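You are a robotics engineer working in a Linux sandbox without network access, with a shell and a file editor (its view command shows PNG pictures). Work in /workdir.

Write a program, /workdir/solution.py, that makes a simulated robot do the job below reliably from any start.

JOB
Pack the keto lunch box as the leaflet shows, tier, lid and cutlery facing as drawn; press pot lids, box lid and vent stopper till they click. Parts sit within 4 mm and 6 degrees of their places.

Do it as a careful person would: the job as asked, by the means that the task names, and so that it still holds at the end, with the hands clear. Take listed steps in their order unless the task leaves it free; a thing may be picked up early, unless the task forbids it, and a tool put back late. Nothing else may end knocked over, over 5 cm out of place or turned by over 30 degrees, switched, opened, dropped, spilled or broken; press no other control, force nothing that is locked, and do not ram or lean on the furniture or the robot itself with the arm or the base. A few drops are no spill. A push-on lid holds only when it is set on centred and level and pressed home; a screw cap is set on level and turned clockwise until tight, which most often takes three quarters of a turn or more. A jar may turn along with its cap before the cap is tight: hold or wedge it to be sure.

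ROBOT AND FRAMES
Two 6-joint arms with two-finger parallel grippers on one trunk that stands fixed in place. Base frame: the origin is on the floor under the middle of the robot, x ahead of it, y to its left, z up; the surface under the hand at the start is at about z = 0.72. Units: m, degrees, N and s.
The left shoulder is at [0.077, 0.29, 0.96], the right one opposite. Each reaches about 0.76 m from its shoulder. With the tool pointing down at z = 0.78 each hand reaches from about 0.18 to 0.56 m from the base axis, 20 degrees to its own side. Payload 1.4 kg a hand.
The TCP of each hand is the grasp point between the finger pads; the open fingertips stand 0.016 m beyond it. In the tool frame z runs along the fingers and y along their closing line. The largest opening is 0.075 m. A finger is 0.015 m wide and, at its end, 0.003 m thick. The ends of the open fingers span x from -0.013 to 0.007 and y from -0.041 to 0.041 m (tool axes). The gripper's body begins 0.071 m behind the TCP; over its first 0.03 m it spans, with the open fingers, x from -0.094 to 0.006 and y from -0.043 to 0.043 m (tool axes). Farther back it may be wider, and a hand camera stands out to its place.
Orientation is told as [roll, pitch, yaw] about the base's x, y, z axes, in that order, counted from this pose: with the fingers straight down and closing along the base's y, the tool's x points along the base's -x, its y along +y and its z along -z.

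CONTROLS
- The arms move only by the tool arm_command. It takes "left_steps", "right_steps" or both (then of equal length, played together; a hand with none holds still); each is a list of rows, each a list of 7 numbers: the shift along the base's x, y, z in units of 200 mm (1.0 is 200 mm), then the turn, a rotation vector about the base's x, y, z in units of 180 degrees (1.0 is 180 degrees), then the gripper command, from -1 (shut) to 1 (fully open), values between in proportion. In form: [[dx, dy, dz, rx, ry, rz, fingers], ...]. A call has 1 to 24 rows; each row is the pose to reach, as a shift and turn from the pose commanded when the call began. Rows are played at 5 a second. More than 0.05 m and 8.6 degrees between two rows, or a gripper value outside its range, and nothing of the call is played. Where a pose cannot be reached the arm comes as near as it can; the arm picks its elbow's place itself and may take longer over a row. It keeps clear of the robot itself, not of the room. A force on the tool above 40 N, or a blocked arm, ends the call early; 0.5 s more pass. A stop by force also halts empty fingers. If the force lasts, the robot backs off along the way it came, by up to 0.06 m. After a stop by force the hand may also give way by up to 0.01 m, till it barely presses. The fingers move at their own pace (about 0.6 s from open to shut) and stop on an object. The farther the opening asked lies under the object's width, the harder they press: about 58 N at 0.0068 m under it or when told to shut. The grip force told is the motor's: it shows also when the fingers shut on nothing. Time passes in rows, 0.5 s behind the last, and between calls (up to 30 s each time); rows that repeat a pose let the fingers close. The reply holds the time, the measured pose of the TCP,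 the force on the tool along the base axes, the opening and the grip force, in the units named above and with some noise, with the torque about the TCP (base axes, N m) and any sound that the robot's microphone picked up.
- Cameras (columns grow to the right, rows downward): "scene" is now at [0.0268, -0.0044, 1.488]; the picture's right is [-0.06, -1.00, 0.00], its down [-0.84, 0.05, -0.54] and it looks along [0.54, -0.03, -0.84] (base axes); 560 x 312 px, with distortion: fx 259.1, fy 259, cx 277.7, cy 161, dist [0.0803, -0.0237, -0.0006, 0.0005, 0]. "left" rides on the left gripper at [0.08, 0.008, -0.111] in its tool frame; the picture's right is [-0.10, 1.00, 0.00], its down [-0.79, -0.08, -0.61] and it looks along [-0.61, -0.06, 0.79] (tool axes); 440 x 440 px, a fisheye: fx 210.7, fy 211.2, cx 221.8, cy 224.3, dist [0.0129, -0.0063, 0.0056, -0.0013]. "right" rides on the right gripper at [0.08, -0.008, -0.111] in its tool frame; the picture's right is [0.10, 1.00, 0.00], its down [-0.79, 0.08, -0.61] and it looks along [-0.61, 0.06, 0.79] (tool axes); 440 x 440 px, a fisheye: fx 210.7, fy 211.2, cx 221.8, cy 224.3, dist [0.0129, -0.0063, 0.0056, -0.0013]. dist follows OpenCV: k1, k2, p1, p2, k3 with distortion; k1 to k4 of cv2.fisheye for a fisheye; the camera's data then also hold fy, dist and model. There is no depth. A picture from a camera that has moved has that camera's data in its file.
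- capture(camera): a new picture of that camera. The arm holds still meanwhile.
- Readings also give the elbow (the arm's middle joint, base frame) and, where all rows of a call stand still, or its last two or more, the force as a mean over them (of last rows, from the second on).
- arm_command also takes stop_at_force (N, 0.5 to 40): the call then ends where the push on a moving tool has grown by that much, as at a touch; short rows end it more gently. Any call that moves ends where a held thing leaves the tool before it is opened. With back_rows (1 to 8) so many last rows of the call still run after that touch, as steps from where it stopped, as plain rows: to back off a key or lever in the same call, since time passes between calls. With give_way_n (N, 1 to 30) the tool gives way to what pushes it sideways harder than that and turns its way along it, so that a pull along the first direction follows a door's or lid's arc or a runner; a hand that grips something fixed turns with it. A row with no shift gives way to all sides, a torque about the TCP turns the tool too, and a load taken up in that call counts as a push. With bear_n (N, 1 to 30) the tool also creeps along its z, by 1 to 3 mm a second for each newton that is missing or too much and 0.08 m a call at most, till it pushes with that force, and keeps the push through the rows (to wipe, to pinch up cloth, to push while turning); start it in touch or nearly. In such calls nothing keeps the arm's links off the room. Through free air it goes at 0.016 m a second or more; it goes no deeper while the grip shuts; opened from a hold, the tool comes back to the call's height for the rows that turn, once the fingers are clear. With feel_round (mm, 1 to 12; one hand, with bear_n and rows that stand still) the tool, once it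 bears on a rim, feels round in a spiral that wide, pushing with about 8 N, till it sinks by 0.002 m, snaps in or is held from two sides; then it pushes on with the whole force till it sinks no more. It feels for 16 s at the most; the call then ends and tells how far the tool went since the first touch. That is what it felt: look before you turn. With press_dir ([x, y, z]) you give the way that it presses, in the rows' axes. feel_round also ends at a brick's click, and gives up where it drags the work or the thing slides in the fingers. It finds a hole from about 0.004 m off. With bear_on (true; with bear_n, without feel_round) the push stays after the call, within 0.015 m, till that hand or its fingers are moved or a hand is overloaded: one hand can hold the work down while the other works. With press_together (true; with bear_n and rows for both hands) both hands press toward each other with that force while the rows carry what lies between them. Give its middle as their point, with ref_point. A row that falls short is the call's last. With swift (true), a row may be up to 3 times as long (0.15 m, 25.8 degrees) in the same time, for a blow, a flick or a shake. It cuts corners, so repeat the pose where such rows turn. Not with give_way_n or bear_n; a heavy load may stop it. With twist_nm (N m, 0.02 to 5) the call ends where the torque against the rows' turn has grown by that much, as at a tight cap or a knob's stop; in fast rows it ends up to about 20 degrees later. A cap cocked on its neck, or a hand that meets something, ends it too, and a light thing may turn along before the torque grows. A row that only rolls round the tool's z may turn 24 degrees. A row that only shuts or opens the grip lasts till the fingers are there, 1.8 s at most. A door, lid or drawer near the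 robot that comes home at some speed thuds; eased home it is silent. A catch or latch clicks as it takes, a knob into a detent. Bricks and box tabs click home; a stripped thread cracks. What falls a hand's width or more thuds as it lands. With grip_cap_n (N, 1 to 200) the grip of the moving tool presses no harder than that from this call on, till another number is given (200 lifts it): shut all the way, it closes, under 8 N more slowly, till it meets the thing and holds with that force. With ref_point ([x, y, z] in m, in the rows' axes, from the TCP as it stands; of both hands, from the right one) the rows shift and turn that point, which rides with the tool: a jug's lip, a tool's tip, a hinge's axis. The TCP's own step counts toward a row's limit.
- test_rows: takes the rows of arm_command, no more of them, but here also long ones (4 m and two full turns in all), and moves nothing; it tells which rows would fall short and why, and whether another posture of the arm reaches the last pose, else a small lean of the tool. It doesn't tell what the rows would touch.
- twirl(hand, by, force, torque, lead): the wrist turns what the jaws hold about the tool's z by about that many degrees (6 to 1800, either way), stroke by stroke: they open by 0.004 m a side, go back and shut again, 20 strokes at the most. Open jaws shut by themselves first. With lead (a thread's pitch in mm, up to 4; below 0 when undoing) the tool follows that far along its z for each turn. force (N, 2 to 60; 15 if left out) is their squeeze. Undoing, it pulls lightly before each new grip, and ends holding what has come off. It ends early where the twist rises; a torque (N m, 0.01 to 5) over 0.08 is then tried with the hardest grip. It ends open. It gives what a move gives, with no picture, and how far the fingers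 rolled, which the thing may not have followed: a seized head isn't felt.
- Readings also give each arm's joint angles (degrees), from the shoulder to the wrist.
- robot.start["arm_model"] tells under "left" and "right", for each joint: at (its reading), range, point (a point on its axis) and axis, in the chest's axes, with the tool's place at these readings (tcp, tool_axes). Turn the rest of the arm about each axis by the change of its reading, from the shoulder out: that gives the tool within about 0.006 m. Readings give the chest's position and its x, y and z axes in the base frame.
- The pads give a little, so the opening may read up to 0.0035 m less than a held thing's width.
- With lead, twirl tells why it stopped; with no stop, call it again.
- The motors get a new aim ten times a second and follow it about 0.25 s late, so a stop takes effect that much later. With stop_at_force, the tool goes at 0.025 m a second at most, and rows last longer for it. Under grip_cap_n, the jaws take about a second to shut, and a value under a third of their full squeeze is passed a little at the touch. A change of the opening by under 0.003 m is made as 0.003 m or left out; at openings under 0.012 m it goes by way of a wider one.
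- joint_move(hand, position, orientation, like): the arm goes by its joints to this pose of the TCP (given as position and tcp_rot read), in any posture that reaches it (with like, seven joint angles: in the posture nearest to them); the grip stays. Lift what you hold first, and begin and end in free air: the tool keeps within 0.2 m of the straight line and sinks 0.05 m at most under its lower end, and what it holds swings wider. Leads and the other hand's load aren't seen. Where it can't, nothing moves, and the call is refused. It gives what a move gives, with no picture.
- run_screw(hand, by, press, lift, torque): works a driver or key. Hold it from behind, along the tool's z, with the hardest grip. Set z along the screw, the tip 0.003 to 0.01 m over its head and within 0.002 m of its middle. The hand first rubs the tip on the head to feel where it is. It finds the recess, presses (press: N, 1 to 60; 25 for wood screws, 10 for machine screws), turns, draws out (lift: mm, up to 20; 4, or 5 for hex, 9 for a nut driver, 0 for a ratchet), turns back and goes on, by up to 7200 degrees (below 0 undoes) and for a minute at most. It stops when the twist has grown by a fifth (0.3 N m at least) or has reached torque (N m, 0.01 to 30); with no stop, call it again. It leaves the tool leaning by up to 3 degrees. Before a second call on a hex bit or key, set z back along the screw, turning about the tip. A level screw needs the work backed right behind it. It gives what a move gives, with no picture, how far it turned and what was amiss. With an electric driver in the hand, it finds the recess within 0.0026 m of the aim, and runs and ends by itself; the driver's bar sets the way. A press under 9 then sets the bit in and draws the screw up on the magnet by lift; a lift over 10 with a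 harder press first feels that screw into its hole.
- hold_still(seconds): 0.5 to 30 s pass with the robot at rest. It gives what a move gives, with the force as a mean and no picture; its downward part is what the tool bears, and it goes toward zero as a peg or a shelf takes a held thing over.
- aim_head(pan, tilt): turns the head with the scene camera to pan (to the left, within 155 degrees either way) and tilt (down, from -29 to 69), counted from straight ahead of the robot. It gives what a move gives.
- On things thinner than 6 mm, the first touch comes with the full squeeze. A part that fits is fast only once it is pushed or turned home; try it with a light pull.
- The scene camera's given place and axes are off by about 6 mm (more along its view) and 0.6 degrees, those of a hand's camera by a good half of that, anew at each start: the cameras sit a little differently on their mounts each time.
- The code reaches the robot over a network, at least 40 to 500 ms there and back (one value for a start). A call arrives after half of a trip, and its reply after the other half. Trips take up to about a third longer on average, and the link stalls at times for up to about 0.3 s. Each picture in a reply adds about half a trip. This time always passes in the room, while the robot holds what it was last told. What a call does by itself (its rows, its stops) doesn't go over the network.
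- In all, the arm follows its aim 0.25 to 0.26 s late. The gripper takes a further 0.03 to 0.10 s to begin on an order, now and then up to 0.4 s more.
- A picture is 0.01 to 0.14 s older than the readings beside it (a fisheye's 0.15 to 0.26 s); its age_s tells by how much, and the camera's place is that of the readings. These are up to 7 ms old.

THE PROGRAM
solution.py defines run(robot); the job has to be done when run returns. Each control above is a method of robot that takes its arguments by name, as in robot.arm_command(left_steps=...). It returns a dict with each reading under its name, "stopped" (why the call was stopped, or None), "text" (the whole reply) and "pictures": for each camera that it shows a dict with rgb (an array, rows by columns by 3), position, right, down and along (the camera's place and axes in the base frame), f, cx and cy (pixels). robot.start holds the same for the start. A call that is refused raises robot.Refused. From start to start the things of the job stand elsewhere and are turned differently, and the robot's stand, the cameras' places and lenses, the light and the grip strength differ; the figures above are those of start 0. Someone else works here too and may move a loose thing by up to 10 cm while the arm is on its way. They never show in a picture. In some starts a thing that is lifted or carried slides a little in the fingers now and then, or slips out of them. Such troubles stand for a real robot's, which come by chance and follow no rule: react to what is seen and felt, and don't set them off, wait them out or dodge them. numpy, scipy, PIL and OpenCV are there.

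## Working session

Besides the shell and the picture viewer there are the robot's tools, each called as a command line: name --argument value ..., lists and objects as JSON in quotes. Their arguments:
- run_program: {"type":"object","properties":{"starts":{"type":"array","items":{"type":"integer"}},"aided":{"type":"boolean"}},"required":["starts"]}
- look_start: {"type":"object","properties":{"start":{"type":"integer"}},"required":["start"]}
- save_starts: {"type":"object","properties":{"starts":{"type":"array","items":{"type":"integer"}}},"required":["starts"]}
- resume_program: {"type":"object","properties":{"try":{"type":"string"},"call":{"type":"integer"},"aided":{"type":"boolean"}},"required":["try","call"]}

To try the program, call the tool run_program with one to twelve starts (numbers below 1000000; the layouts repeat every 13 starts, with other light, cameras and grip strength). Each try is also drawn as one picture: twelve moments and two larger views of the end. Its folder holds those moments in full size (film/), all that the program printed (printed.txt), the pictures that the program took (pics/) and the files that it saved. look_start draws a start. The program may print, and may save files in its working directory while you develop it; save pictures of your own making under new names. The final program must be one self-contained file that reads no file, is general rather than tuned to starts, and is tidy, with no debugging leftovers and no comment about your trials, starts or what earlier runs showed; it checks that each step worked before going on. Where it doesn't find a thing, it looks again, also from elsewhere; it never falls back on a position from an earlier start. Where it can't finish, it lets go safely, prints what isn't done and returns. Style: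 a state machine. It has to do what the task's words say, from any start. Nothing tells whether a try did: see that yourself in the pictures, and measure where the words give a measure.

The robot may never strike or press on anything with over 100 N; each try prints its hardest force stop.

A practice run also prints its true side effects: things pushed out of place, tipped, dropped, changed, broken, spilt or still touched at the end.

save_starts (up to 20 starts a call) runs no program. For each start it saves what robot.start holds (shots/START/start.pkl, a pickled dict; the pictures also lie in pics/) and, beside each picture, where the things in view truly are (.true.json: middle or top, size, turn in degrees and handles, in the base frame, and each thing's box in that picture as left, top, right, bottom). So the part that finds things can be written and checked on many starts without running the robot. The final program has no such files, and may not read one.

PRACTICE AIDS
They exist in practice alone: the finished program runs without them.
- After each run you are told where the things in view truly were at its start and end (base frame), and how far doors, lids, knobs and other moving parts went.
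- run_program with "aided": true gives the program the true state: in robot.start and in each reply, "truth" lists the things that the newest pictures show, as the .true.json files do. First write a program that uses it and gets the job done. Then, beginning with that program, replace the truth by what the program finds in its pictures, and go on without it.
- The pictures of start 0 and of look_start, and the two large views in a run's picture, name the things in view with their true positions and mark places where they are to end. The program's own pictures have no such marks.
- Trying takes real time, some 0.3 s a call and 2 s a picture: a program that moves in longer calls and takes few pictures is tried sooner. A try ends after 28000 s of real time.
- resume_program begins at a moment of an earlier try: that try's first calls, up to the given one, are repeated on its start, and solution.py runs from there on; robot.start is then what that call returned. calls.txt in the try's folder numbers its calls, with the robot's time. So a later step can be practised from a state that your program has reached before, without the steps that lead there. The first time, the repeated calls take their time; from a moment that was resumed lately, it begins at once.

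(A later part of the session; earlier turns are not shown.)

```bash
cd /workdir; cat src/10_geom.py src/20_shape.py src/30_parts.py
```

```text
"""Packs the keto lunch box.

Every part is a model whose edges are fitted to the pictures. One Kalman filter holds the parts' poses and the
errors of the arms and cameras. A state machine takes the parts in the leaflet's order, and checks each step.
"""
import re
from types import SimpleNamespace

import cv2
import numpy as np
from scipy.linalg import block_diag
from scipy.spatial import ConvexHull
from scipy.spatial.transform import Rotation

MM = 0.001
DEG = np.pi / 180
X, Y, Z = np.eye(3)
TABLE = 0.72


# ---------------------------------------------------------------- poses

def rot(vector):
    """Rotation matrix of a rotation vector."""
    return cv2.Rodrigues(np.asarray(vector, float))[0]


def rotvec(matrix):
    return Rotation.from_matrix(matrix[:3, :3]).as_rotvec()


def pose(position=(0, 0, 0), rotation=None, yaw=0.0):
    T = np.eye(4)
    T[:3, :3] = rot(Z * yaw * DEG) if rotation is None else rotation
    T[:3, 3] = position
    return T


def inv(T):
    return pose(-T[:3, :3].T @ T[:3, 3], T[:3, :3].T)


def apply(T, points):
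    return np.asarray(points, float) @ T[:3, :3].T + T[:3, 3]


def twist(d):
    """The pose of a small shift d[:3] and turn d[3:]."""
    return pose(d[:3], rot(d[3:]))


def untwist(T):
    return np.r_[T[:3, 3], rotvec(T)]


def adjoint(T):
    R = T[:3, :3]
    return np.block([[R, np.cross(T[:3, 3], R.T).T], [0 * R, R]])


def shifted(T, shift):
    return pose(T[:3, 3] + shift, T[:3, :3])


def yaw_of(T):
    return np.arctan2(T[1, 0], T[0, 0]) / DEG


def tilt_of(T):
    return np.arccos(np.clip(T[2, 2], -1, 1)) / DEG


def wrap(angle, period=360):
    return (angle + period / 2) % period - period / 2


def norm(v):
    return np.linalg.norm(v, axis=-1)


def unit(v):
    return v / (norm(v)[..., None] + 1e-12)


def dot(a, b):
    return (a * b).sum(-1)


def tool(yaw, lean=0.0, roll=0.0):
    """Tool axes with the fingers down, their tips leaning by `lean` toward the heading `yaw`."""
    turn = Rotation.from_euler("xyz", [roll, -lean, yaw], degrees=True).as_matrix()
    return turn @ np.diag([-1.0, 1.0, -1.0])


def spread(flat, height=0.0, tilt=0.0, yaw=0.0):
    """Standard deviations of a pose, from millimetres and degrees."""
    return np.array([flat * MM, flat * MM, height * MM, tilt * DEG, tilt * DEG, yaw * DEG])
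# ---------------------------------------------------------------- shapes

COLOURS = dict(  # hue, saturation and its spread, brightness beside that of the table
    teal=(179, 0.55, 0.13, 0.60), yellow=(51, 0.65, 0.11, 1.15), lime=(72, 0.56, 0.10, 0.88),
    orange=(25, 0.66, 0.08, 1.18), red=(0, 0.71, 0.08, 0.90), blue=(207, 0.53, 0.09, 1.00),
    egg=(29, 0.46, 0.05, 0.88), wood=(37, 0.34, 0.05, 0.95), white=(44, 0.10, 0.06, 1.05),
    black=(0, 0.00, 0.06, 0.30), purple=(284, 0.34, 0.10, 0.44), pink=(350, 0.44, 0.09, 0.68),
    ochre=(46, 0.60, 0.13, 0.60))
COLOURS = {name: np.array([np.cos(hue * DEG), np.sin(hue * DEG), saturation, width, np.log(180 * brightness)])
           for name, (hue, saturation, width, brightness) in COLOURS.items()}


def tones(rgb, colour):
    """By how many spreads pixels differ from a colour in saturation, hue and brightness."""
    (r, g, b), (cos, sin, saturation, width, usual) = np.moveaxis(rgb, -1, 0), np.moveaxis(colour, -1, 0)
    top = rgb.max(-1) + 8
    u, v = (r - (g + b) / 2) / top, 0.866 * (g - b) / top
    return np.stack([(u * cos + v * sin - saturation) / width, (v * cos - u * sin) / 0.06,
                     (np.log(top) - usual) / 0.3], -1)


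class Shape:
    """A thing's edges, for fitting it to pictures, and its convex solids. It is built in millimetres."""

    def __init__(self, colour, step=5, period=180):
        self.colour = self.paint = COLOURS[colour]
        self.step, self.period = step, period  # the period is the turn after which it looks the same; 0 if round
        self.edges = np.zeros((0, 20))  # point, tangent, the two faces' normals, radius, inner, wall, colour
        self.rounds = np.zeros((0, 4))  # radius, height and normal of a turned surface
        self.solids = []
        self.corners = np.zeros((0, 3))

    def painted(self, colour):
        self.paint = COLOURS[colour]
        return self

    def add(self, points, tangent, first, second, radius=0.0, inner=False):
        """Adds edge points. One at the foot of a wall gets the number of the point over it: in poor light only one
        of the two shows."""
        count, E = len(points), self.edges
        wall = np.arange(len(E), len(E) + count)
        if np.all(first == -Z) and not inner:
            tops = np.flatnonzero(E[:, 8] == 1)
            turned = norm((second + 0 * points)[:, None] - E[tops, 9:12])
            wall = tops[(norm(points[:, None, :2] * MM - E[tops, :2]) + 0.02 * turned).argmin(1)]
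        columns = points * MM, tangent, first, second, [radius * MM, inner], wall[:, None], self.paint
        self.edges = np.vstack([E, np.hstack([v + np.zeros((count, 1)) for v in columns])])
        return self

    def steps(self, length):
        count = max(1, int(round(length / self.step)))
        return (np.arange(count) + 0.5) / count

    def line(self, a, b, first, second, **kind):
        a, b = np.array(a, float), np.array(b, float)
        return self.add(a + self.steps(norm(b - a))[:, None] * (b - a), unit(b - a), first, second, **kind)

    def solid(self, points):
        points = np.asarray(points, float) * MM
        planes = np.unique(ConvexHull(points).equations.round(6), axis=0)
        middle = (points.min(0) + points.max(0)) / 2
        self.solids.append((planes, middle, norm(points - middle).max()))
        self.corners = np.vstack([self.corners, points])
        self.low, self.high = self.corners.min(0), self.corners.max(0)
        self.middle, self.reach = (self.low + self.high) / 2, norm(self.high - self.low) / 2
        self.small = self.reach < 0.07
        return self

    def outline(self, sx, sy, corner):
        """Points and outward normals round a rectangle with rounded corners."""
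        points, normals = [], []
        for k in range(4):
            out, along = rot(Z * k * np.pi / 2).T[:2]
            a, b = ((sx, sy) if k % 2 == 0 else (sy, sx)) / np.array(2.0) - corner
            for t in self.steps(2 * b) if b > 0.5 else ():
                points.append(out * (a + corner) + along * b * (2 * t - 1))
                normals.append(out)
            for t in self.steps(corner * np.pi / 2) * np.pi / 2 if corner > 1 else ():
                normals.append(out * np.cos(t) + along * np.sin(t))
                points.append(out * a + along * b + corner * normals[-1])
        return np.array(points), np.array(normals)

    def loop(self, sx, sy, corner, z, at=(0, 0), up=1, out=1, radius=0.0, slope=0.0, **kind):
        """The edge between a level face (looking up or down) and a wall (looking out or in)."""
        points, normals = self.outline(sx, sy, corner)
        wall = unit(out * normals + slope * Z)
        points = points + [*at, z] - radius * (wall + up * Z)
        return self.add(points, np.cross(Z, normals), up * Z, wall, radius, **kind)

    def ring(self, r, z, **kind):
        return self.loop(2 * r, 2 * r, r, z, **kind)

    def posts(self, sx, sy, corner, z0, z1, at=(0, 0), **kind):
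        for i in (-1, 1):
            for j in (-1, 1):
                foot = at[0] + i * (sx / 2 - corner), at[1] + j * (sy / 2 - corner)
                self.line([*foot, z0], [*foot, z1], i * X, j * Y, radius=corner, **kind)
        return self

    def slab(self, sx, sy, z0, z1, at=(0, 0), corner=0.0, bevel=0.0):
        cut, edge = 0.6 * corner, 0.6 * bevel * (bevel > 1.5)
        return self.solid([(at[0] + i * (sx / 2 - a - inset), at[1] + j * (sy / 2 - b - inset), z)
                           for i in (-1, 1) for j in (-1, 1) for a, b in ((0, cut), (cut, 0))
                           for inset, z in ((edge, z0), (0, z0 + edge), (0, z1 - edge), (edge, z1))])

    def block(self, sx, sy, z0, z1, at=(0, 0), corner=0.0, bevel=0.0, foot=True, inner=False):
        self.loop(sx, sy, corner, z1, at, radius=bevel, inner=inner)
        if foot:
            self.loop(sx, sy, corner, z0, at, up=-1, radius=bevel, inner=inner)
        if not inner:
            self.posts(sx, sy, corner, z0 + bevel, z1 - bevel, at)
        return self.slab(sx, sy, z0, z1, at, corner, bevel)

    def collar(self, bore, r, z0, z1, at, **kind):
        for out, size in (-1, bore), (1, r):
            self.ring(size, z1, at=at, out=out, **kind).ring(size, z0, at=at, out=out, up=-1, **kind)
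        return self

    def plate(self, half, z0, z1):
        """A flat piece whose outline is the given line and its mirror image."""
        for side in (-1, 1):
            for (x0, y0), (x1, y1) in zip(half, half[1:]):
                wall = unit(np.array([y0 - y1, side * (x1 - x0), 0]))
                for z, up in (z1, Z), (z0, -Z):
                    self.line([x0, side * y0, z], [x1, side * y1, z], up, wall)
        return self.solid([(x, side * y, z) for x, y in half for side in (-1, 1) for z in (z0, z1)])

    def tub(self, sx, sy, corner, wall, z0, floor, z1, bevel):
        self.loop(sx, sy, corner, z1, radius=bevel).loop(sx, sy, corner, z0, up=-1, radius=bevel)
        self.posts(sx, sy, corner, z0, z1)
        for side in (-1, 1):
            self.slab(wall, sy - corner, z0, z1, (side * (sx - wall) / 2, 0))
            self.slab(sx - corner, wall, z0, z1, (0, side * (sy - wall) / 2))
        return self.slab(sx, sy, z0, floor, corner=corner)

    def turned(self, profile, hull):
        """A surface of revolution through the (radius, height) pairs, from the foot up, and a solid likewise."""
        profile = np.array(profile, float)
        for a, b in zip(profile, profile[1:]):
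            normal = unit(np.array([b[1] - a[1], a[0] - b[0]]))
            rows = [np.r_[(a + t * (b - a)) * MM, normal] for t in self.steps(norm(b - a))]
            self.rounds = np.vstack([self.rounds, rows])
        angles = np.arange(12) * np.pi / 6
        return self.solid([(r * np.cos(t), r * np.sin(t), z) for r, z in hull for t in angles])

    def cone(self, r0, r1, z0, z1, bevel=0.0):
        slope, edge = (r0 - r1) / (z1 - z0), 0.6 * bevel * (bevel > 1.5)
        self.ring(r1, z1, slope=slope, radius=bevel).ring(r0, z0, up=-1, slope=slope, radius=bevel)
        hull = (r0 - edge, z0), (r0, z0 + edge), (r1, z1 - edge), (r1 - edge, z1)
        return self.turned([(r0, z0 + bevel), (r1, z1 - bevel)], hull)

    def contour(self, eye):
        """Points and tangents of all edges, the way out of the thing at each (or to the lit side, at an inner
        edge), its colour, its wall's number, whether it is an inner edge, whether it is on the outline, and whether it
        shows from `eye`."""
        E = self.edges
        point, tangent, first, second, radius = E[:, :3], E[:, 3:6], E[:, 6:9], E[:, 9:12], E[:, 12:13]
        view = eye - point
        view -= dot(view, tangent)[:, None] * tangent
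        faces = np.c_[dot(view, first), dot(view, second)] > radius
        rim, inner = faces[:, 0] != faces[:, 1], E[:, 13] > 0
        across = np.cross(tangent, unit(view))
        across *= np.sign(dot(across, np.where((rim | inner)[:, None], first + second, second)))[:, None]
        out = np.where(rim[:, None], across + view * radius / dot(view, view)[:, None], 0.3 * first + second)
        across *= np.where(inner & (first[:, 2] * dot(across, second) > 0), -1, 1)[:, None]
        found = [(point + radius * unit(out), tangent, across, E[:, 15:], E[:, 14].astype(int), inner, rim & ~inner,
                  rim | (faces.all(1) & (inner | (first[:, 2] == 1))))]
        r, z, nr, nz = self.rounds.T
        cosine = (nr * r + nz * (z - eye[2])) / (nr * np.hypot(*eye[:2]) + 1e-12)
        for side in (-1, 1) if len(r) else ():
            angle = np.arctan2(eye[1], eye[0]) + side * np.arccos(np.clip(cosine, -1, 1))
            c, s = np.cos(angle), np.sin(angle)
            point, normal = np.c_[r * c, r * s, z], np.c_[nr * c, nr * s, nz]
            found.append((point, unit(np.cross(normal, eye - point)), normal, np.tile(self.colour, (len(r), 1)),
                          len(E) + 2 * np.arange(len(r)) + (side > 0), r < 0, r > 0, abs(cosine) < 1))
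        return [np.concatenate(column) for column in zip(*found)]

    def hides(self, eye, points, margin=0.0):
        """Which of the points lie behind this shape, grown by `margin`."""
        hidden = np.zeros(len(points), bool)
        rays = points - eye
        lengths = dot(rays, rays)
        for planes, middle, reach in self.solids:
            nearest = np.clip(rays @ (middle - eye) / lengths, 0, 1)[:, None] * rays + eye - middle
            near = np.flatnonzero((dot(nearest, nearest) < (reach + max(0, 2 * margin)) ** 2) & ~hidden)
            if len(near):
                rate = rays[near] @ planes[:, :3].T
                when = (margin - planes[:, 3] - planes[:, :3] @ eye) / np.where(abs(rate) < 1e-12, 1e-12, rate)
                enter = np.where(rate <= -1e-12, when, 0).max(1)
                hidden[near] = enter < np.where(rate > -1e-12, when, 1).min(1).clip(max=1)
        return hidden

    def gap(self, points):
        """How far the nearest of the points stays off this shape, or a little less."""
        return min((points @ planes[:, :3].T + planes[:, 3]).max(1).min() for planes, _, _ in self.solids)
# ---------------------------------------------------------------- the parts

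def finger_shape(side):
    shape = Shape("black", 3)
    inner = np.array([(4.9, -1, 13.3), (-7.4, -1.1, 8.4), (-37.6, 0.9, -22.6), (-50, 2, -35)]) * [1, side, 1]
    outer = np.array([(7.3, 1.6, 14), (6.8, 6.7, -12.6), (7.1, 14.6, -32.6), (7.2, 21.3, -48.6)]) * [1, side, 1]
    for i in range(3):
        shape.line(inner[i], inner[i + 1], -side * Y, unit(Z - X))
        shape.line(outer[i], outer[i + 1], X, unit(side * Y + 0.4 * Z))
    shape.line(inner[0], outer[0], X, Z)
    knuckle = [(-27, 0, -12.6), (-27, side * 4, -12.6), (7, 0, -12.6), outer[1]]
    shape.solid([inner[0], inner[1], outer[0]] + knuckle)
    return shape.solid(knuckle + [outer[3]] + [(x, side * y, -70) for x in (7, -80) for y in (2, 23)])


def box_shape():
    shape = Shape("teal", period=360).tub(245.5, 155.5, 10.5, 3, 0, 4, 71.6, 0.9)
    shape.loop(239.4, 150, 7.3, 71.6, out=-1, inner=True)
    for side in (-1, 1):
        shape.collar(20.5, 24.5, 4, 9, (-80.2, 35.6 * side), inner=True)
    shape.painted("white")
    for side in (-1, 1):
        shape.line([-31, -78, 35.1 + 10.5 * side], [31, -78, 35.1 + 10.5 * side], -Y, Y + 1e-3 * side * Z)
    return shape


def tier_shape():
    shape = Shape("white", period=360).tub(246, 156, 10.7, 3, 5.6, 8.7, 48, 0.9)
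    for x, colour in (-78, "purple"), (0, "pink"), (78, "yellow"):
        shape.painted(colour).collar(20, 24.8, 8.7, 12.5, (x, 0))
    return shape


def lid_shape():
    shape = Shape("teal", period=360).block(246, 155.8, 6, 8.6, corner=11, bevel=0.7)
    shape.block(58.6, 12, 8.6, 27.4, inner=True).collar(6.6, 10.7, 8.6, 15.1, (96, 0), inner=True)
    shape.slab(20, 20, 8.6, 15.1, (96, 0), 10)
    for y in (-46, 46):
        for side in (-1, 1):
            shape.block(2.3, 13.2, 8.6, 20, (69 * side, y), inner=True)
            for x in (-52, 8):
                shape.block(5.3, 2.8, 8.6, 22, (x, y + 8.3 * side), inner=True)
    return shape


def cradle_shape():
    shape = Shape("yellow", 4).block(66, 136, 0, 12, bevel=0.5).block(39, 5, 12, 48, bevel=0.5, foot=False)
    return shape.ring(16.4, 12, at=(0, -36), out=-1).ring(16.4, 12, at=(0, 36), out=-1)


def egg_shape():
    t = np.linspace(0.25, np.pi, 30)
    profile = np.c_[21.5 * np.sin(t), 24.4 - np.cos(t) * np.where(t < np.pi / 2, 23.6, 31.2)]
    return Shape("egg", 3, 0).turned(profile, [*profile[::5], profile[-1]])


def cutlery_shape(colour, head, z0, z1):
    return Shape(colour, 3, 360).plate([(-64.4, 0), (-64.4, 5.2), (21, 5.2)], 1, 7.4).plate(head, z0, z1)


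def cup_shape(colour):
    return Shape(colour, 3, 0).cone(18, 26, 0, 28, 0.9)


BOWL = np.linspace(0.4, np.pi, 16)
SHAPES = {
    "box": box_shape(), "lid": lid_shape(), "tier": tier_shape(), "cradle": cradle_shape(),
    "ice pack": Shape("blue", 4).block(50, 135, 0, 18, corner=6, bevel=5),
    "divider": Shape("lime", 4).block(148, 3, 0, 54, bevel=1.4).block(34, 3, 54, 60, bevel=1.4, foot=False),
    "fork": cutlery_shape("lime", [(19, 5), (32, 12.2), (65, 10.8)], 4.5, 4.5 + 0.5),
    "spoon": cutlery_shape("orange", np.c_[42.7 - 22.4 * np.cos(BOWL), 14.5 * np.sin(BOWL)], 6.6, 6.6 + 0.5),
    "pot": Shape("white", 3, 0).cone(19.9, 22, 0, 40, 0.2),
    "pot lid": Shape("orange", 3, 0).cone(24.6, 24.6, 0, 10, 0.5),
    "egg": egg_shape(),
    "cheese": Shape("red", 3, 0).cone(22, 22, 0, 18.2, 3.6),
    "olive cup": cup_shape("pink"), "almond cup": cup_shape("purple"), "blueberry cup": cup_shape("ochre"),
    "stopper": Shape("yellow", 2, 0).cone(10.7, 10.7, 6.8, 17.2, 0.8).slab(10, 10, 0, 6.8, corner=5)}
```

```bash
cd /workdir; cat src/40_picture.py src/50_belief.py
```

```text
# ---------------------------------------------------------------- pictures

class Picture:
    def __init__(self, data, light=1.0):
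        self.fisheye = data["model"] == "fisheye"
        self.focal = np.array([data["f"], data["fy"]], float)
        self.centre = np.array([data["cx"], data["cy"]], float)
        self.dist = np.array(data["dist"], float)
        u, _, v = np.linalg.svd(np.array([data["right"], data["down"], data["along"]]).T)
        self.camera = pose(data["position"], u @ v)
        self.rgb = np.minimum(data["rgb"] / np.float32(light), np.float32(255 / np.max(light)))

    def project(self, points):
        """Pixels of points given in the camera's frame."""
        k = self.dist
        if self.fisheye:
            r = np.hypot(points[..., 0], points[..., 1])[..., None] + 1e-12
            t = np.arctan2(r, points[..., 2:]).clip(max=1.4)
            flat = points[..., :2] / r * t * (1 + t**2 * (k[0] + t**2 * (k[1] + t**2 * (k[2] + t**2 * k[3]))))
        else:
            flat = (points[..., :2] / points[..., 2:].clip(min=1e-3)).clip(-1.6, 1.6)
            r2 = dot(flat, flat)[..., None]
            flat = (flat * (1 + r2 * (k[0] + r2 * (k[1] + r2 * k[4])) + 2 * (flat @ k[[3, 2]])[..., None])
                    + r2 * k[[3, 2]])
        return flat * self.focal + self.centre

    def slopes(self, points):
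        pixels = self.project(points)
        return pixels, np.stack([self.project(points + 1e-5 * axis) - pixels for axis in (X, Y, Z)], -1) * 1e5

    def shows(self, pixels):
        """Whether pixels lie in the picture and, in a hand's picture, off the gripper's body."""
        inside = ((pixels > 3) & (pixels < np.array(self.rgb.shape[1::-1]) - 4)).all(-1)
        if self.fisheye:
            inside &= (norm(pixels - 220) < 222) & (pixels[..., 1] < 400)
            inside &= (pixels[..., 1] < 280) | (abs(pixels[..., 0] - 222) > 130)
        return inside

    def sample(self, pixels):
        pixels = pixels.astype(np.float32)
        return cv2.remap(self.rgb, pixels[..., 0], pixels[..., 1], cv2.INTER_CUBIC,
                         borderMode=cv2.BORDER_REPLICATE).clip(0)

    def table_light(self):
        """How bright the table is in red, green and blue, beside its usual look."""
        points = apply(inv(self.camera), np.mgrid[0.25:0.7:60j, -0.6:0.55:150j, TABLE:TABLE:1j].reshape(3, -1).T)
        pixels = self.project(points)
        rgb = self.sample(pixels[None, self.shows(pixels) & (points[:, 2] > 0)])[0] + 1
        bright, cast = rgb.max(1), np.ones(3)
        clear = (bright > 0.6 * np.percentile(bright, 80)) & (bright < 245)
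        for limit in 4, 3, 2.5:
            wood = norm(tones(rgb / cast, COLOURS["wood"])[:, :2]) < limit
            cast = np.median((rgb / rgb[:, 1:2])[wood & clear], 0) / [1.16, 1, 0.75]
        return cast * np.percentile((rgb / cast)[wood].max(1), 70) / 185

    def edges_near(self, rim, shaded, reach):
        """The five offsets along each of a rim's normals that look most like the edge of a thing of that colour,
        with scores. In the hand's shade any edge counts a little."""
        offsets = np.arange(-reach - 3, reach + 3.1, 0.5)
        lines = rim.pixel[:, None] + offsets[:, None] * rim.normal[:, None]
        aside = (rim.normal[:, ::-1] * [1, -1])[:, None]
        rgb = (self.sample(lines - 1.2 * aside) + self.sample(lines) + self.sample(lines + 1.2 * aside)) / 3
        step = norm(rgb[:, 7:-5] + rgb[:, 8:-4] - rgb[:, 5:-7] - rgb[:, 4:-8]) / 3
        bright = rgb.sum(-1) + 3
        contrast = step / (0.02 * bright[:, 6:-6] + 4)
        unlike = norm(tones(rgb, rim.colour[:, None]))
        within, beyond = unlike[:, 2:-10], unlike[:, 10:-2]
        own = 1 / (1 + (within / 3) ** 4)
        lit = bright[:, 8:-4] > bright[:, 4:-8]
        gate = np.where(rim.inner[:, None], 0.5 * lit * own / (1 + (beyond / 3) ** 4),
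                        own * (0.1 + np.clip((beyond - within) / 1.5, -0.1, 0.9)))
        gate = np.maximum(gate, 0.25 * (shaded & ~rim.inner)[:, None])
        a, b, c = step[:, :-2], step[:, 1:-1], step[:, 2:]
        score = ((b >= a) & (b > c)) * (gate * contrast**2 / (0.25 + contrast**2))[:, 1:-1]
        bleed = 0.5 * (bright[:, 3:-11] - bright[:, 11:-3]) / (bright[:, 3:-11] + bright[:, 11:-3])
        bleed -= 0.13 * ~rim.inner[:, None]
        place = offsets[7:-7] + 0.25 * ((c - a) / (2 * b - a - c + 1e-6)).clip(-1, 1) - bleed
        best = np.argsort(-score, axis=1)[:, :5]
        return np.take_along_axis(place, best, 1), np.take_along_axis(score, best, 1)

    def outlines(self, shapes, placings, wanted):
        """The unhidden edge points of the wanted shapes, which stand at the given poses in the camera's frame,
        and how each moves in the picture as its shape moves."""
        rows = []
        for i in wanted:
            T = placings[i]
            point, tangent, out, colour, wall, inner, outline, shows = shapes[i].contour(inv(T)[:3, 3])
            seen = apply(T, point)
            keep = np.flatnonzero(shows & self.shows(self.project(seen)) & (seen[:, 2] > 0.02))
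            pixels, slopes = self.slopes(seen[keep])
            slopes = slopes @ T[:3, :3]
            normal = unit(np.einsum("nij,nj->ni", slopes, tangent[keep])[:, ::-1] * [1, -1])
            gain = np.einsum("ni,nij->nj", normal, slopes)
            side = np.where(dot(gain, out[keep]) < 0, -1, 1)[:, None]
            probe = seen[keep] - 2 * MM * unit(seen[keep]) + 0.7 * MM * out[keep] @ T[:3, :3].T
            rows.append((np.full(len(keep), i), 10000 * i + wall[keep], probe, pixels, normal * side, colour[keep],
                         inner[keep], outline[keep], side * np.c_[gain, np.cross(point[keep], gain)]))
        columns = [np.concatenate(column) for column in zip(*rows)]
        free = np.ones(len(columns[0]), bool)
        for i, (shape, T) in enumerate(zip(shapes, placings)):
            margin = np.where(i in wanted, -0.3 * MM, 2 * MM)
            free[free] = ~shape.hides(inv(T)[:3, 3], apply(inv(T), columns[2][free]), margin)
        names = "owner", "wall", "point", "pixel", "normal", "colour", "inner", "outline", "gain"
        return SimpleNamespace(**{name: column[free] for name, column in zip(names, columns)})

    def search(self, eye, shape, floor, area):
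        """Scores and poses, best first, at which an upright shape's outline parts its colour from other colours."""
        step = np.clip(shape.reach / 12, 2.5 * MM, 10 * MM)
        spots = np.mgrid[area[0]:area[1]:step, area[2]:area[3]:step].reshape(2, -1).T
        spots = np.c_[spots, np.full(len(spots), floor)]
        seen = apply(inv(eye), spots + shape.middle[2] * Z)
        pixels = self.project(seen)
        keep = self.shows(pixels) & (seen[:, 2] > 0.05) & (norm(seen) < (0.4 if shape.small else 2))
        if not keep.any():
            return []
        spots, pixels, seen = spots[keep], pixels[keep], seen[keep]
        tone = tones(cv2.GaussianBlur(self.rgb, (3, 3), 0.5), shape.colour).astype(np.float32)
        width = np.median(shape.high - shape.low) * self.focal[0] / np.median(norm(seen))
        cover = cv2.blur((norm(tone) < 3.5).astype(np.float32), (int(width) + 2,) * 2)
        keep = cover[tuple(pixels[:, ::-1].astype(int).T)] > 0.1 + 3 * shape.reach
        spots, pixels = spots[keep], pixels[keep]
        tiles = np.floor(spots[:, :2] / 0.08) @ [1000, 1]
        turns = max(1, int(shape.period * DEG * shape.reach / (2 * step)))
        best, yaws = np.zeros(len(spots)), np.zeros(len(spots))
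        for tile in np.unique(tiles):
            members = np.flatnonzero(tiles == tile)
            for yaw in np.arange(turns) * shape.period / turns:
                T = inv(eye) @ pose(spots[members].mean(0), yaw=yaw)
                rim = self.outlines([shape], [T], [0])
                keep = rim.outline & (rim.colour == shape.colour).all(1)
                keep &= ~shape.hides(inv(T)[:3, 3], apply(inv(T), 3 * rim.point), -0.3 * MM)
                keep = np.flatnonzero(keep)[::max(1, keep.sum() // 40)]
                if len(keep) < 8:
                    continue
                inset = max(1.4, 0.7 * step * self.focal[0] / norm(T[:3, 3])) * rim.normal[keep]
                at = pixels[members, None] + rim.pixel[keep] - self.project(apply(T, shape.middle[2] * Z))
                inside, outside = (cv2.remap(tone, (at + k * inset).astype(np.float32), None, cv2.INTER_LINEAR)
                                   for k in (-1, 1.3))
                own = np.median(inside, 1)[:, None]
                parted = np.clip((norm(outside - own) - norm(inside - own)) / 2, -0.3, 1) * (norm(inside) < 4.5)
                score = parted.mean(1) / (1 + (norm(own[:, 0]) / 5) ** 2)
                yaws[members[score > best[members]]] = yaw
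                best[members] = np.maximum(best[members], score)
        found = []
        while len(found) < 8 and len(best) and best.max() > 0.2:
            i = best.argmax()
            found.append((best[i], pose(spots[i], yaw=yaws[i])))
            best[norm(spots - spots[i]) < 0.03] = 0
        return found
# ---------------------------------------------------------------- belief

PINCH = np.array([2, 0, 10]) * MM  # the point between the fingertips, in the tool's frame
COMPASS = np.array([np.cos(np.arange(8) * np.pi / 8), np.sin(np.arange(8) * np.pi / 8)])


class Frame:
    """An uncertain pose that rides on another frame, or on the room."""

    def __init__(self, belief, parent, local, sigmas):
        self.belief, self.parent, self.local = belief, parent, local
        self.index = slice(len(belief.cov), len(belief.cov) + len(sigmas))
        belief.cov = block_diag(belief.cov, np.diag(np.square(sigmas)))
        belief.frames.append(self)

    @property
    def pose(self):
        return self.parent.pose @ self.local if self.parent else self.local

    @property
    def position(self):
        return self.pose[:3, 3]

    def rides(self, other):
        return self is other or (self.parent is not None and self.parent.rides(other))

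    def jacobian(self):
        J = self.parent.jacobian() if self.parent else np.zeros((6, len(self.belief.cov)))
        J[:, self.index] = adjoint(self.pose)
        return J

    def jacobian_from(self, other):
        return adjoint(inv(self.pose)) @ (self.jacobian() - (other.jacobian() if other else 0))

    def doubt(self, other=None):
        """Standard deviations of this pose as seen from another frame."""
        J = self.jacobian_from(other)
        return np.sqrt(dot(J @ self.belief.cov, J).clip(0))

    def correct(self, step):
        self.local = self.local @ twist(step)

    def loosen(self, variance):
        self.belief.cov[self.index, self.index] += variance

    def forget(self, keep=np.zeros(6)):
        self.belief.cov[self.index] *= keep[:, None]
        self.belief.cov[:, self.index] *= keep

    def put(self, parent, local, sigmas):
        self.parent, self.local = parent, local
        self.forget()
        self.loosen(np.diag(np.square(sigmas)))

    def assume(self, local, sigmas, about=np.eye(4)):
        """Takes in that the frame's pose on its parent is about this one; the sigmas count at the pose `about`."""
        back, weight = adjoint(inv(about)), np.diag(np.square(1 / sigmas))
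        miss = back @ untwist(inv(self.local) @ local)
        self.belief.update(back @ self.jacobian_from(self.parent), weight, weight @ miss)

    def hang(self, parent, turn=np.eye(4)):
        """Lets the frame ride on another from now on, with its own axes turned so."""
        change = np.eye(len(self.belief.cov))
        change[self.index] = adjoint(inv(turn)) @ self.jacobian_from(parent)
        self.belief.cov = change @ self.belief.cov @ change.T
        self.parent, self.local = parent, (inv(parent.pose) @ self.pose if parent else self.pose) @ turn


class Thing(Frame):
    def __init__(self, belief, name, shape):
        super().__init__(belief, None, np.eye(4), np.zeros(6))
        self.name, self.shape = name, shape
        self.known, self.held, self.strikes = False, False, 0
        self.shown = 0  # its outline's points in the last picture
        self.match = 0.0  # the share of them that fitted, on its worst sides
        self.support = 0.0  # how many of all its edge points fitted
        self.freedom = self.loose()  # how it may move by itself
        self.props, self.floor = [], 0.0  # how it may stand propped up over its floor, just after it was let go

    @property
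    def seen(self):
        return self.shown >= 10 and self.match > 0.35

    def variance(self, flat, height=0.0, tilt=0.0, yaw=0.0):
        """The variance of a move about the thing's middle, given in millimetres and degrees."""
        turns = np.array([1, 1, self.shape.period > 0]) * min(1, 0.08 / self.shape.reach)
        root = adjoint(pose(self.shape.middle)) * spread(flat, height, tilt, yaw) * np.r_[1, 1, 1, turns]
        return root @ root.T

    def loose(self):
        """The variance of a move on a level top, or in a rack."""
        uneven, lean = 0.25 * (self.parent is None), 3 * DEG * (self.name == "divider")
        return self.variance(4, uneven, uneven, 3) + np.diag(np.r_[0, 0, 0, lean, 0, 0] ** 2)

    def lift(self, place):
        """How high the highest point of the thing's foot stands over a place."""
        foot = self.shape.corners * [1, 1, 0]
        return (apply(self.pose, foot)[:, 2] - apply(place, foot)[:, 2]).max()

    def levelled(self, point):
        """The thing's pose, set upright about one of its points."""
        return pose(apply(self.pose, point), yaw=yaw_of(self.pose)) @ pose(-point)

    def settle(self, height, may_tip):
        """Takes in that the thing, once let go, has most likely come to rest level at that height."""
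        level = pose([*apply(self.local, self.shape.middle[2] / 2 * Z)[:2], height], yaw=yaw_of(self.local))
        foot = self.shape.corners[self.shape.corners[:, 2] < self.shape.low[2] + 4 * MM]
        props = [untwist(inv(level) @ self.local)]
        for way in X, Y, -X, -Y:
            edge = (foot @ way).max()
            props.append(adjoint(pose(edge * way))[:, 3:] @ np.cross(Z, way) * min(2.5 * MM / edge, 6 * DEG))
        self.local, self.props, self.floor = level, props if may_tip else [], height + self.shape.low[2]
        self.forget(np.array([1, 1, 0, 0, 0, 1]))
        self.loosen(self.variance(1, 0.25, 0.25, 0.7))

    def moves(self):
        """The ways in which the thing may have moved: how unlikely each is, its variance, and whether it tips."""
        slides = [(2.5 * np.sqrt(times) + 1.5 * (times > 0), times**2 * self.freedom, False) for times in (0, 0.4, 1, 3)]
        return slides + [(6, 0.3 * self.freedom + np.outer(prop, prop), True) for prop in self.props]

    def sinks(self, move):
        return apply(self.local @ twist(move), self.shape.corners)[:, 2].min() < self.floor - 1 * MM

    def clamp(self, arm, grasp):
        """Takes in that the fingers have centred the thing, which can now slip only along their pads."""
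        across = grasp[:3, 1]
        pinch = pose(apply(grasp, PINCH), np.array([np.cross(across, Z), across, Z]).T)
        free, keyed = 1e3, self.shape.period > 0
        self.hang(arm)
        self.loosen(self.variance(2 if keyed else 0.7, 0.2, 0.5, 2))
        root = adjoint(pinch) * [0, 3 * MM, 0, 4 * DEG * keyed, 0, 4 * DEG * keyed]
        self.loosen(root @ root.T)
        self.assume(inv(grasp), np.array([free, 0.4 * MM, free, 0.6 * DEG, free, 0.4 * DEG if keyed else free]), pinch)
        root = adjoint(pinch) * [3 * MM, 0.3 * MM, 3 * MM, 0.4 * DEG, 4 * DEG, 0.4 * DEG]
        self.held, self.freedom, self.props = True, root @ root.T, []

    def unclamp(self, base):
        self.hang(base)
        self.held, self.freedom = False, self.loose()


class Belief:
    """One Gaussian over the errors of all frames."""

    def __init__(self):
        self.frames, self.cov = [], np.zeros((0, 0))

    def gain(self, slopes, weight):
        shared = self.cov @ slopes.T
        return shared @ np.linalg.inv(np.eye(len(weight)) + weight @ slopes @ shared)

    def update(self, slopes, weight, pull):
        """Takes in a measurement of `slopes @ errors`, given in information form."""
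        gain = self.gain(slopes, weight)
        for frame in self.frames:
            frame.correct(gain[frame.index] @ pull)
        self.cov = self.cov - gain @ weight @ (slopes @ self.cov)
        self.cov = (self.cov + self.cov.T) / 2

    def fit(self, picture, camera, things, blockers):
        """Fits the things to the picture's edges, from coarse to fine. Gives what the edges tell about their poses
        in the camera's frame, the edges' mean log likelihood, and how unlikely those poses were."""
        shapes = [thing.shape for thing in things + blockers]
        believed = [inv(camera.pose) @ thing.pose for thing in things + blockers]
        slopes = np.vstack([thing.jacobian_from(camera) for thing in things])
        blur = np.concatenate([spread(1.5, 2.5, 1, 1) * (0.05 + norm(T[:3, 3])) for T in believed[:len(things)]])
        prior = slopes @ self.cov @ slopes.T + np.diag(blur**2)
        change = np.zeros((len(things), 6))
        for thing in things:
            thing.shown, thing.match, thing.support = 0, 0.0, 0.0
        for widths in ((1.4, 1.0, 0.7, 0.5), (0.4, 0.28, 0.2), (0.1, 0.05, 0.0)):
            placings = [T @ twist(d) for T, d in zip(believed, change)] + believed[len(things):]
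            rim = picture.outlines(shapes, placings, range(len(things)))
            if len(rim.owner) < 10:
                return None
            gain = np.zeros((len(rim.owner), len(things), 6))
            gain[np.arange(len(gain)), rim.owner] = rim.gain
            gain = gain.reshape(len(gain), -1)
            doubt = np.sqrt(dot(gain @ prior, gain))
            reach = int(np.clip(2.5 * widths[0] * np.percentile(doubt, 98) + 3, 4, 30))
            places, scores = picture.edges_near(rim, np.array([thing.held for thing in things])[rim.owner], reach)
            places = places + (gain @ change.ravel())[:, None]
            wall = np.unique(rim.wall, return_inverse=True)[1]
            for width in np.repeat(widths, 2):
                sigma = np.hypot(width * doubt, 0.9)
                bell = np.exp(-0.5 * ((places - (gain @ change.ravel())[:, None]) / sigma[:, None]) ** 2)
                near = scores * bell
                total = np.bincount(wall, near.sum(1))
                share = near.sum(1) / (total[wall] + 0.08)
                weighted = gain.T * (0.6 * share / sigma**2)
                weight, pull = weighted @ gain, weighted @ (dot(near, places) / (near.sum(1) + 1e-9))
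                change = np.linalg.solve(np.eye(len(pull)) + prior @ weight, prior @ pull).reshape(-1, 6)
        for i, thing in enumerate(things):
            own = (rim.owner == i) & rim.outline
            thing.shown, thing.support = own.sum(), share[rim.owner == i].sum()
            fitted, facing = (total / (total + 0.08))[wall[own]], (rim.normal[own] @ COMPASS) ** 4
            thing.match = ((fitted @ facing + 2 * fitted.sum() / max(1, own.sum())) / (facing.sum(0) + 2)).min()
        trusted = np.repeat([thing.seen for thing in things], 6)
        weight = weight * np.outer(trusted, trusted)
        soften = np.linalg.inv(np.eye(len(weight)) + weight * blur**2)
        best = np.zeros(len(total))
        np.maximum.at(best, wall, (bell * scores / (scores + 0.08)).max(1))
        likeness = np.log(0.1 + best).mean()
        surprise = (change.ravel() @ np.linalg.solve(prior, change.ravel())
                    + np.linalg.slogdet(np.eye(len(weight)) + prior @ soften @ weight)[1]) / 2
        return SimpleNamespace(slopes=slopes, weight=soften @ weight, pull=soften @ (pull * trusted), count=len(best),
                               likeness=likeness, surprise=surprise, rim=rim, share=share, change=change.ravel())

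    def observe(self, picture, camera, things, blockers):
        """Corrects all frames by the things that fit the picture."""
        fit = things and self.fit(picture, camera, things, blockers)
        if fit:
            self.update(fit.slopes, fit.weight, fit.pull)
```

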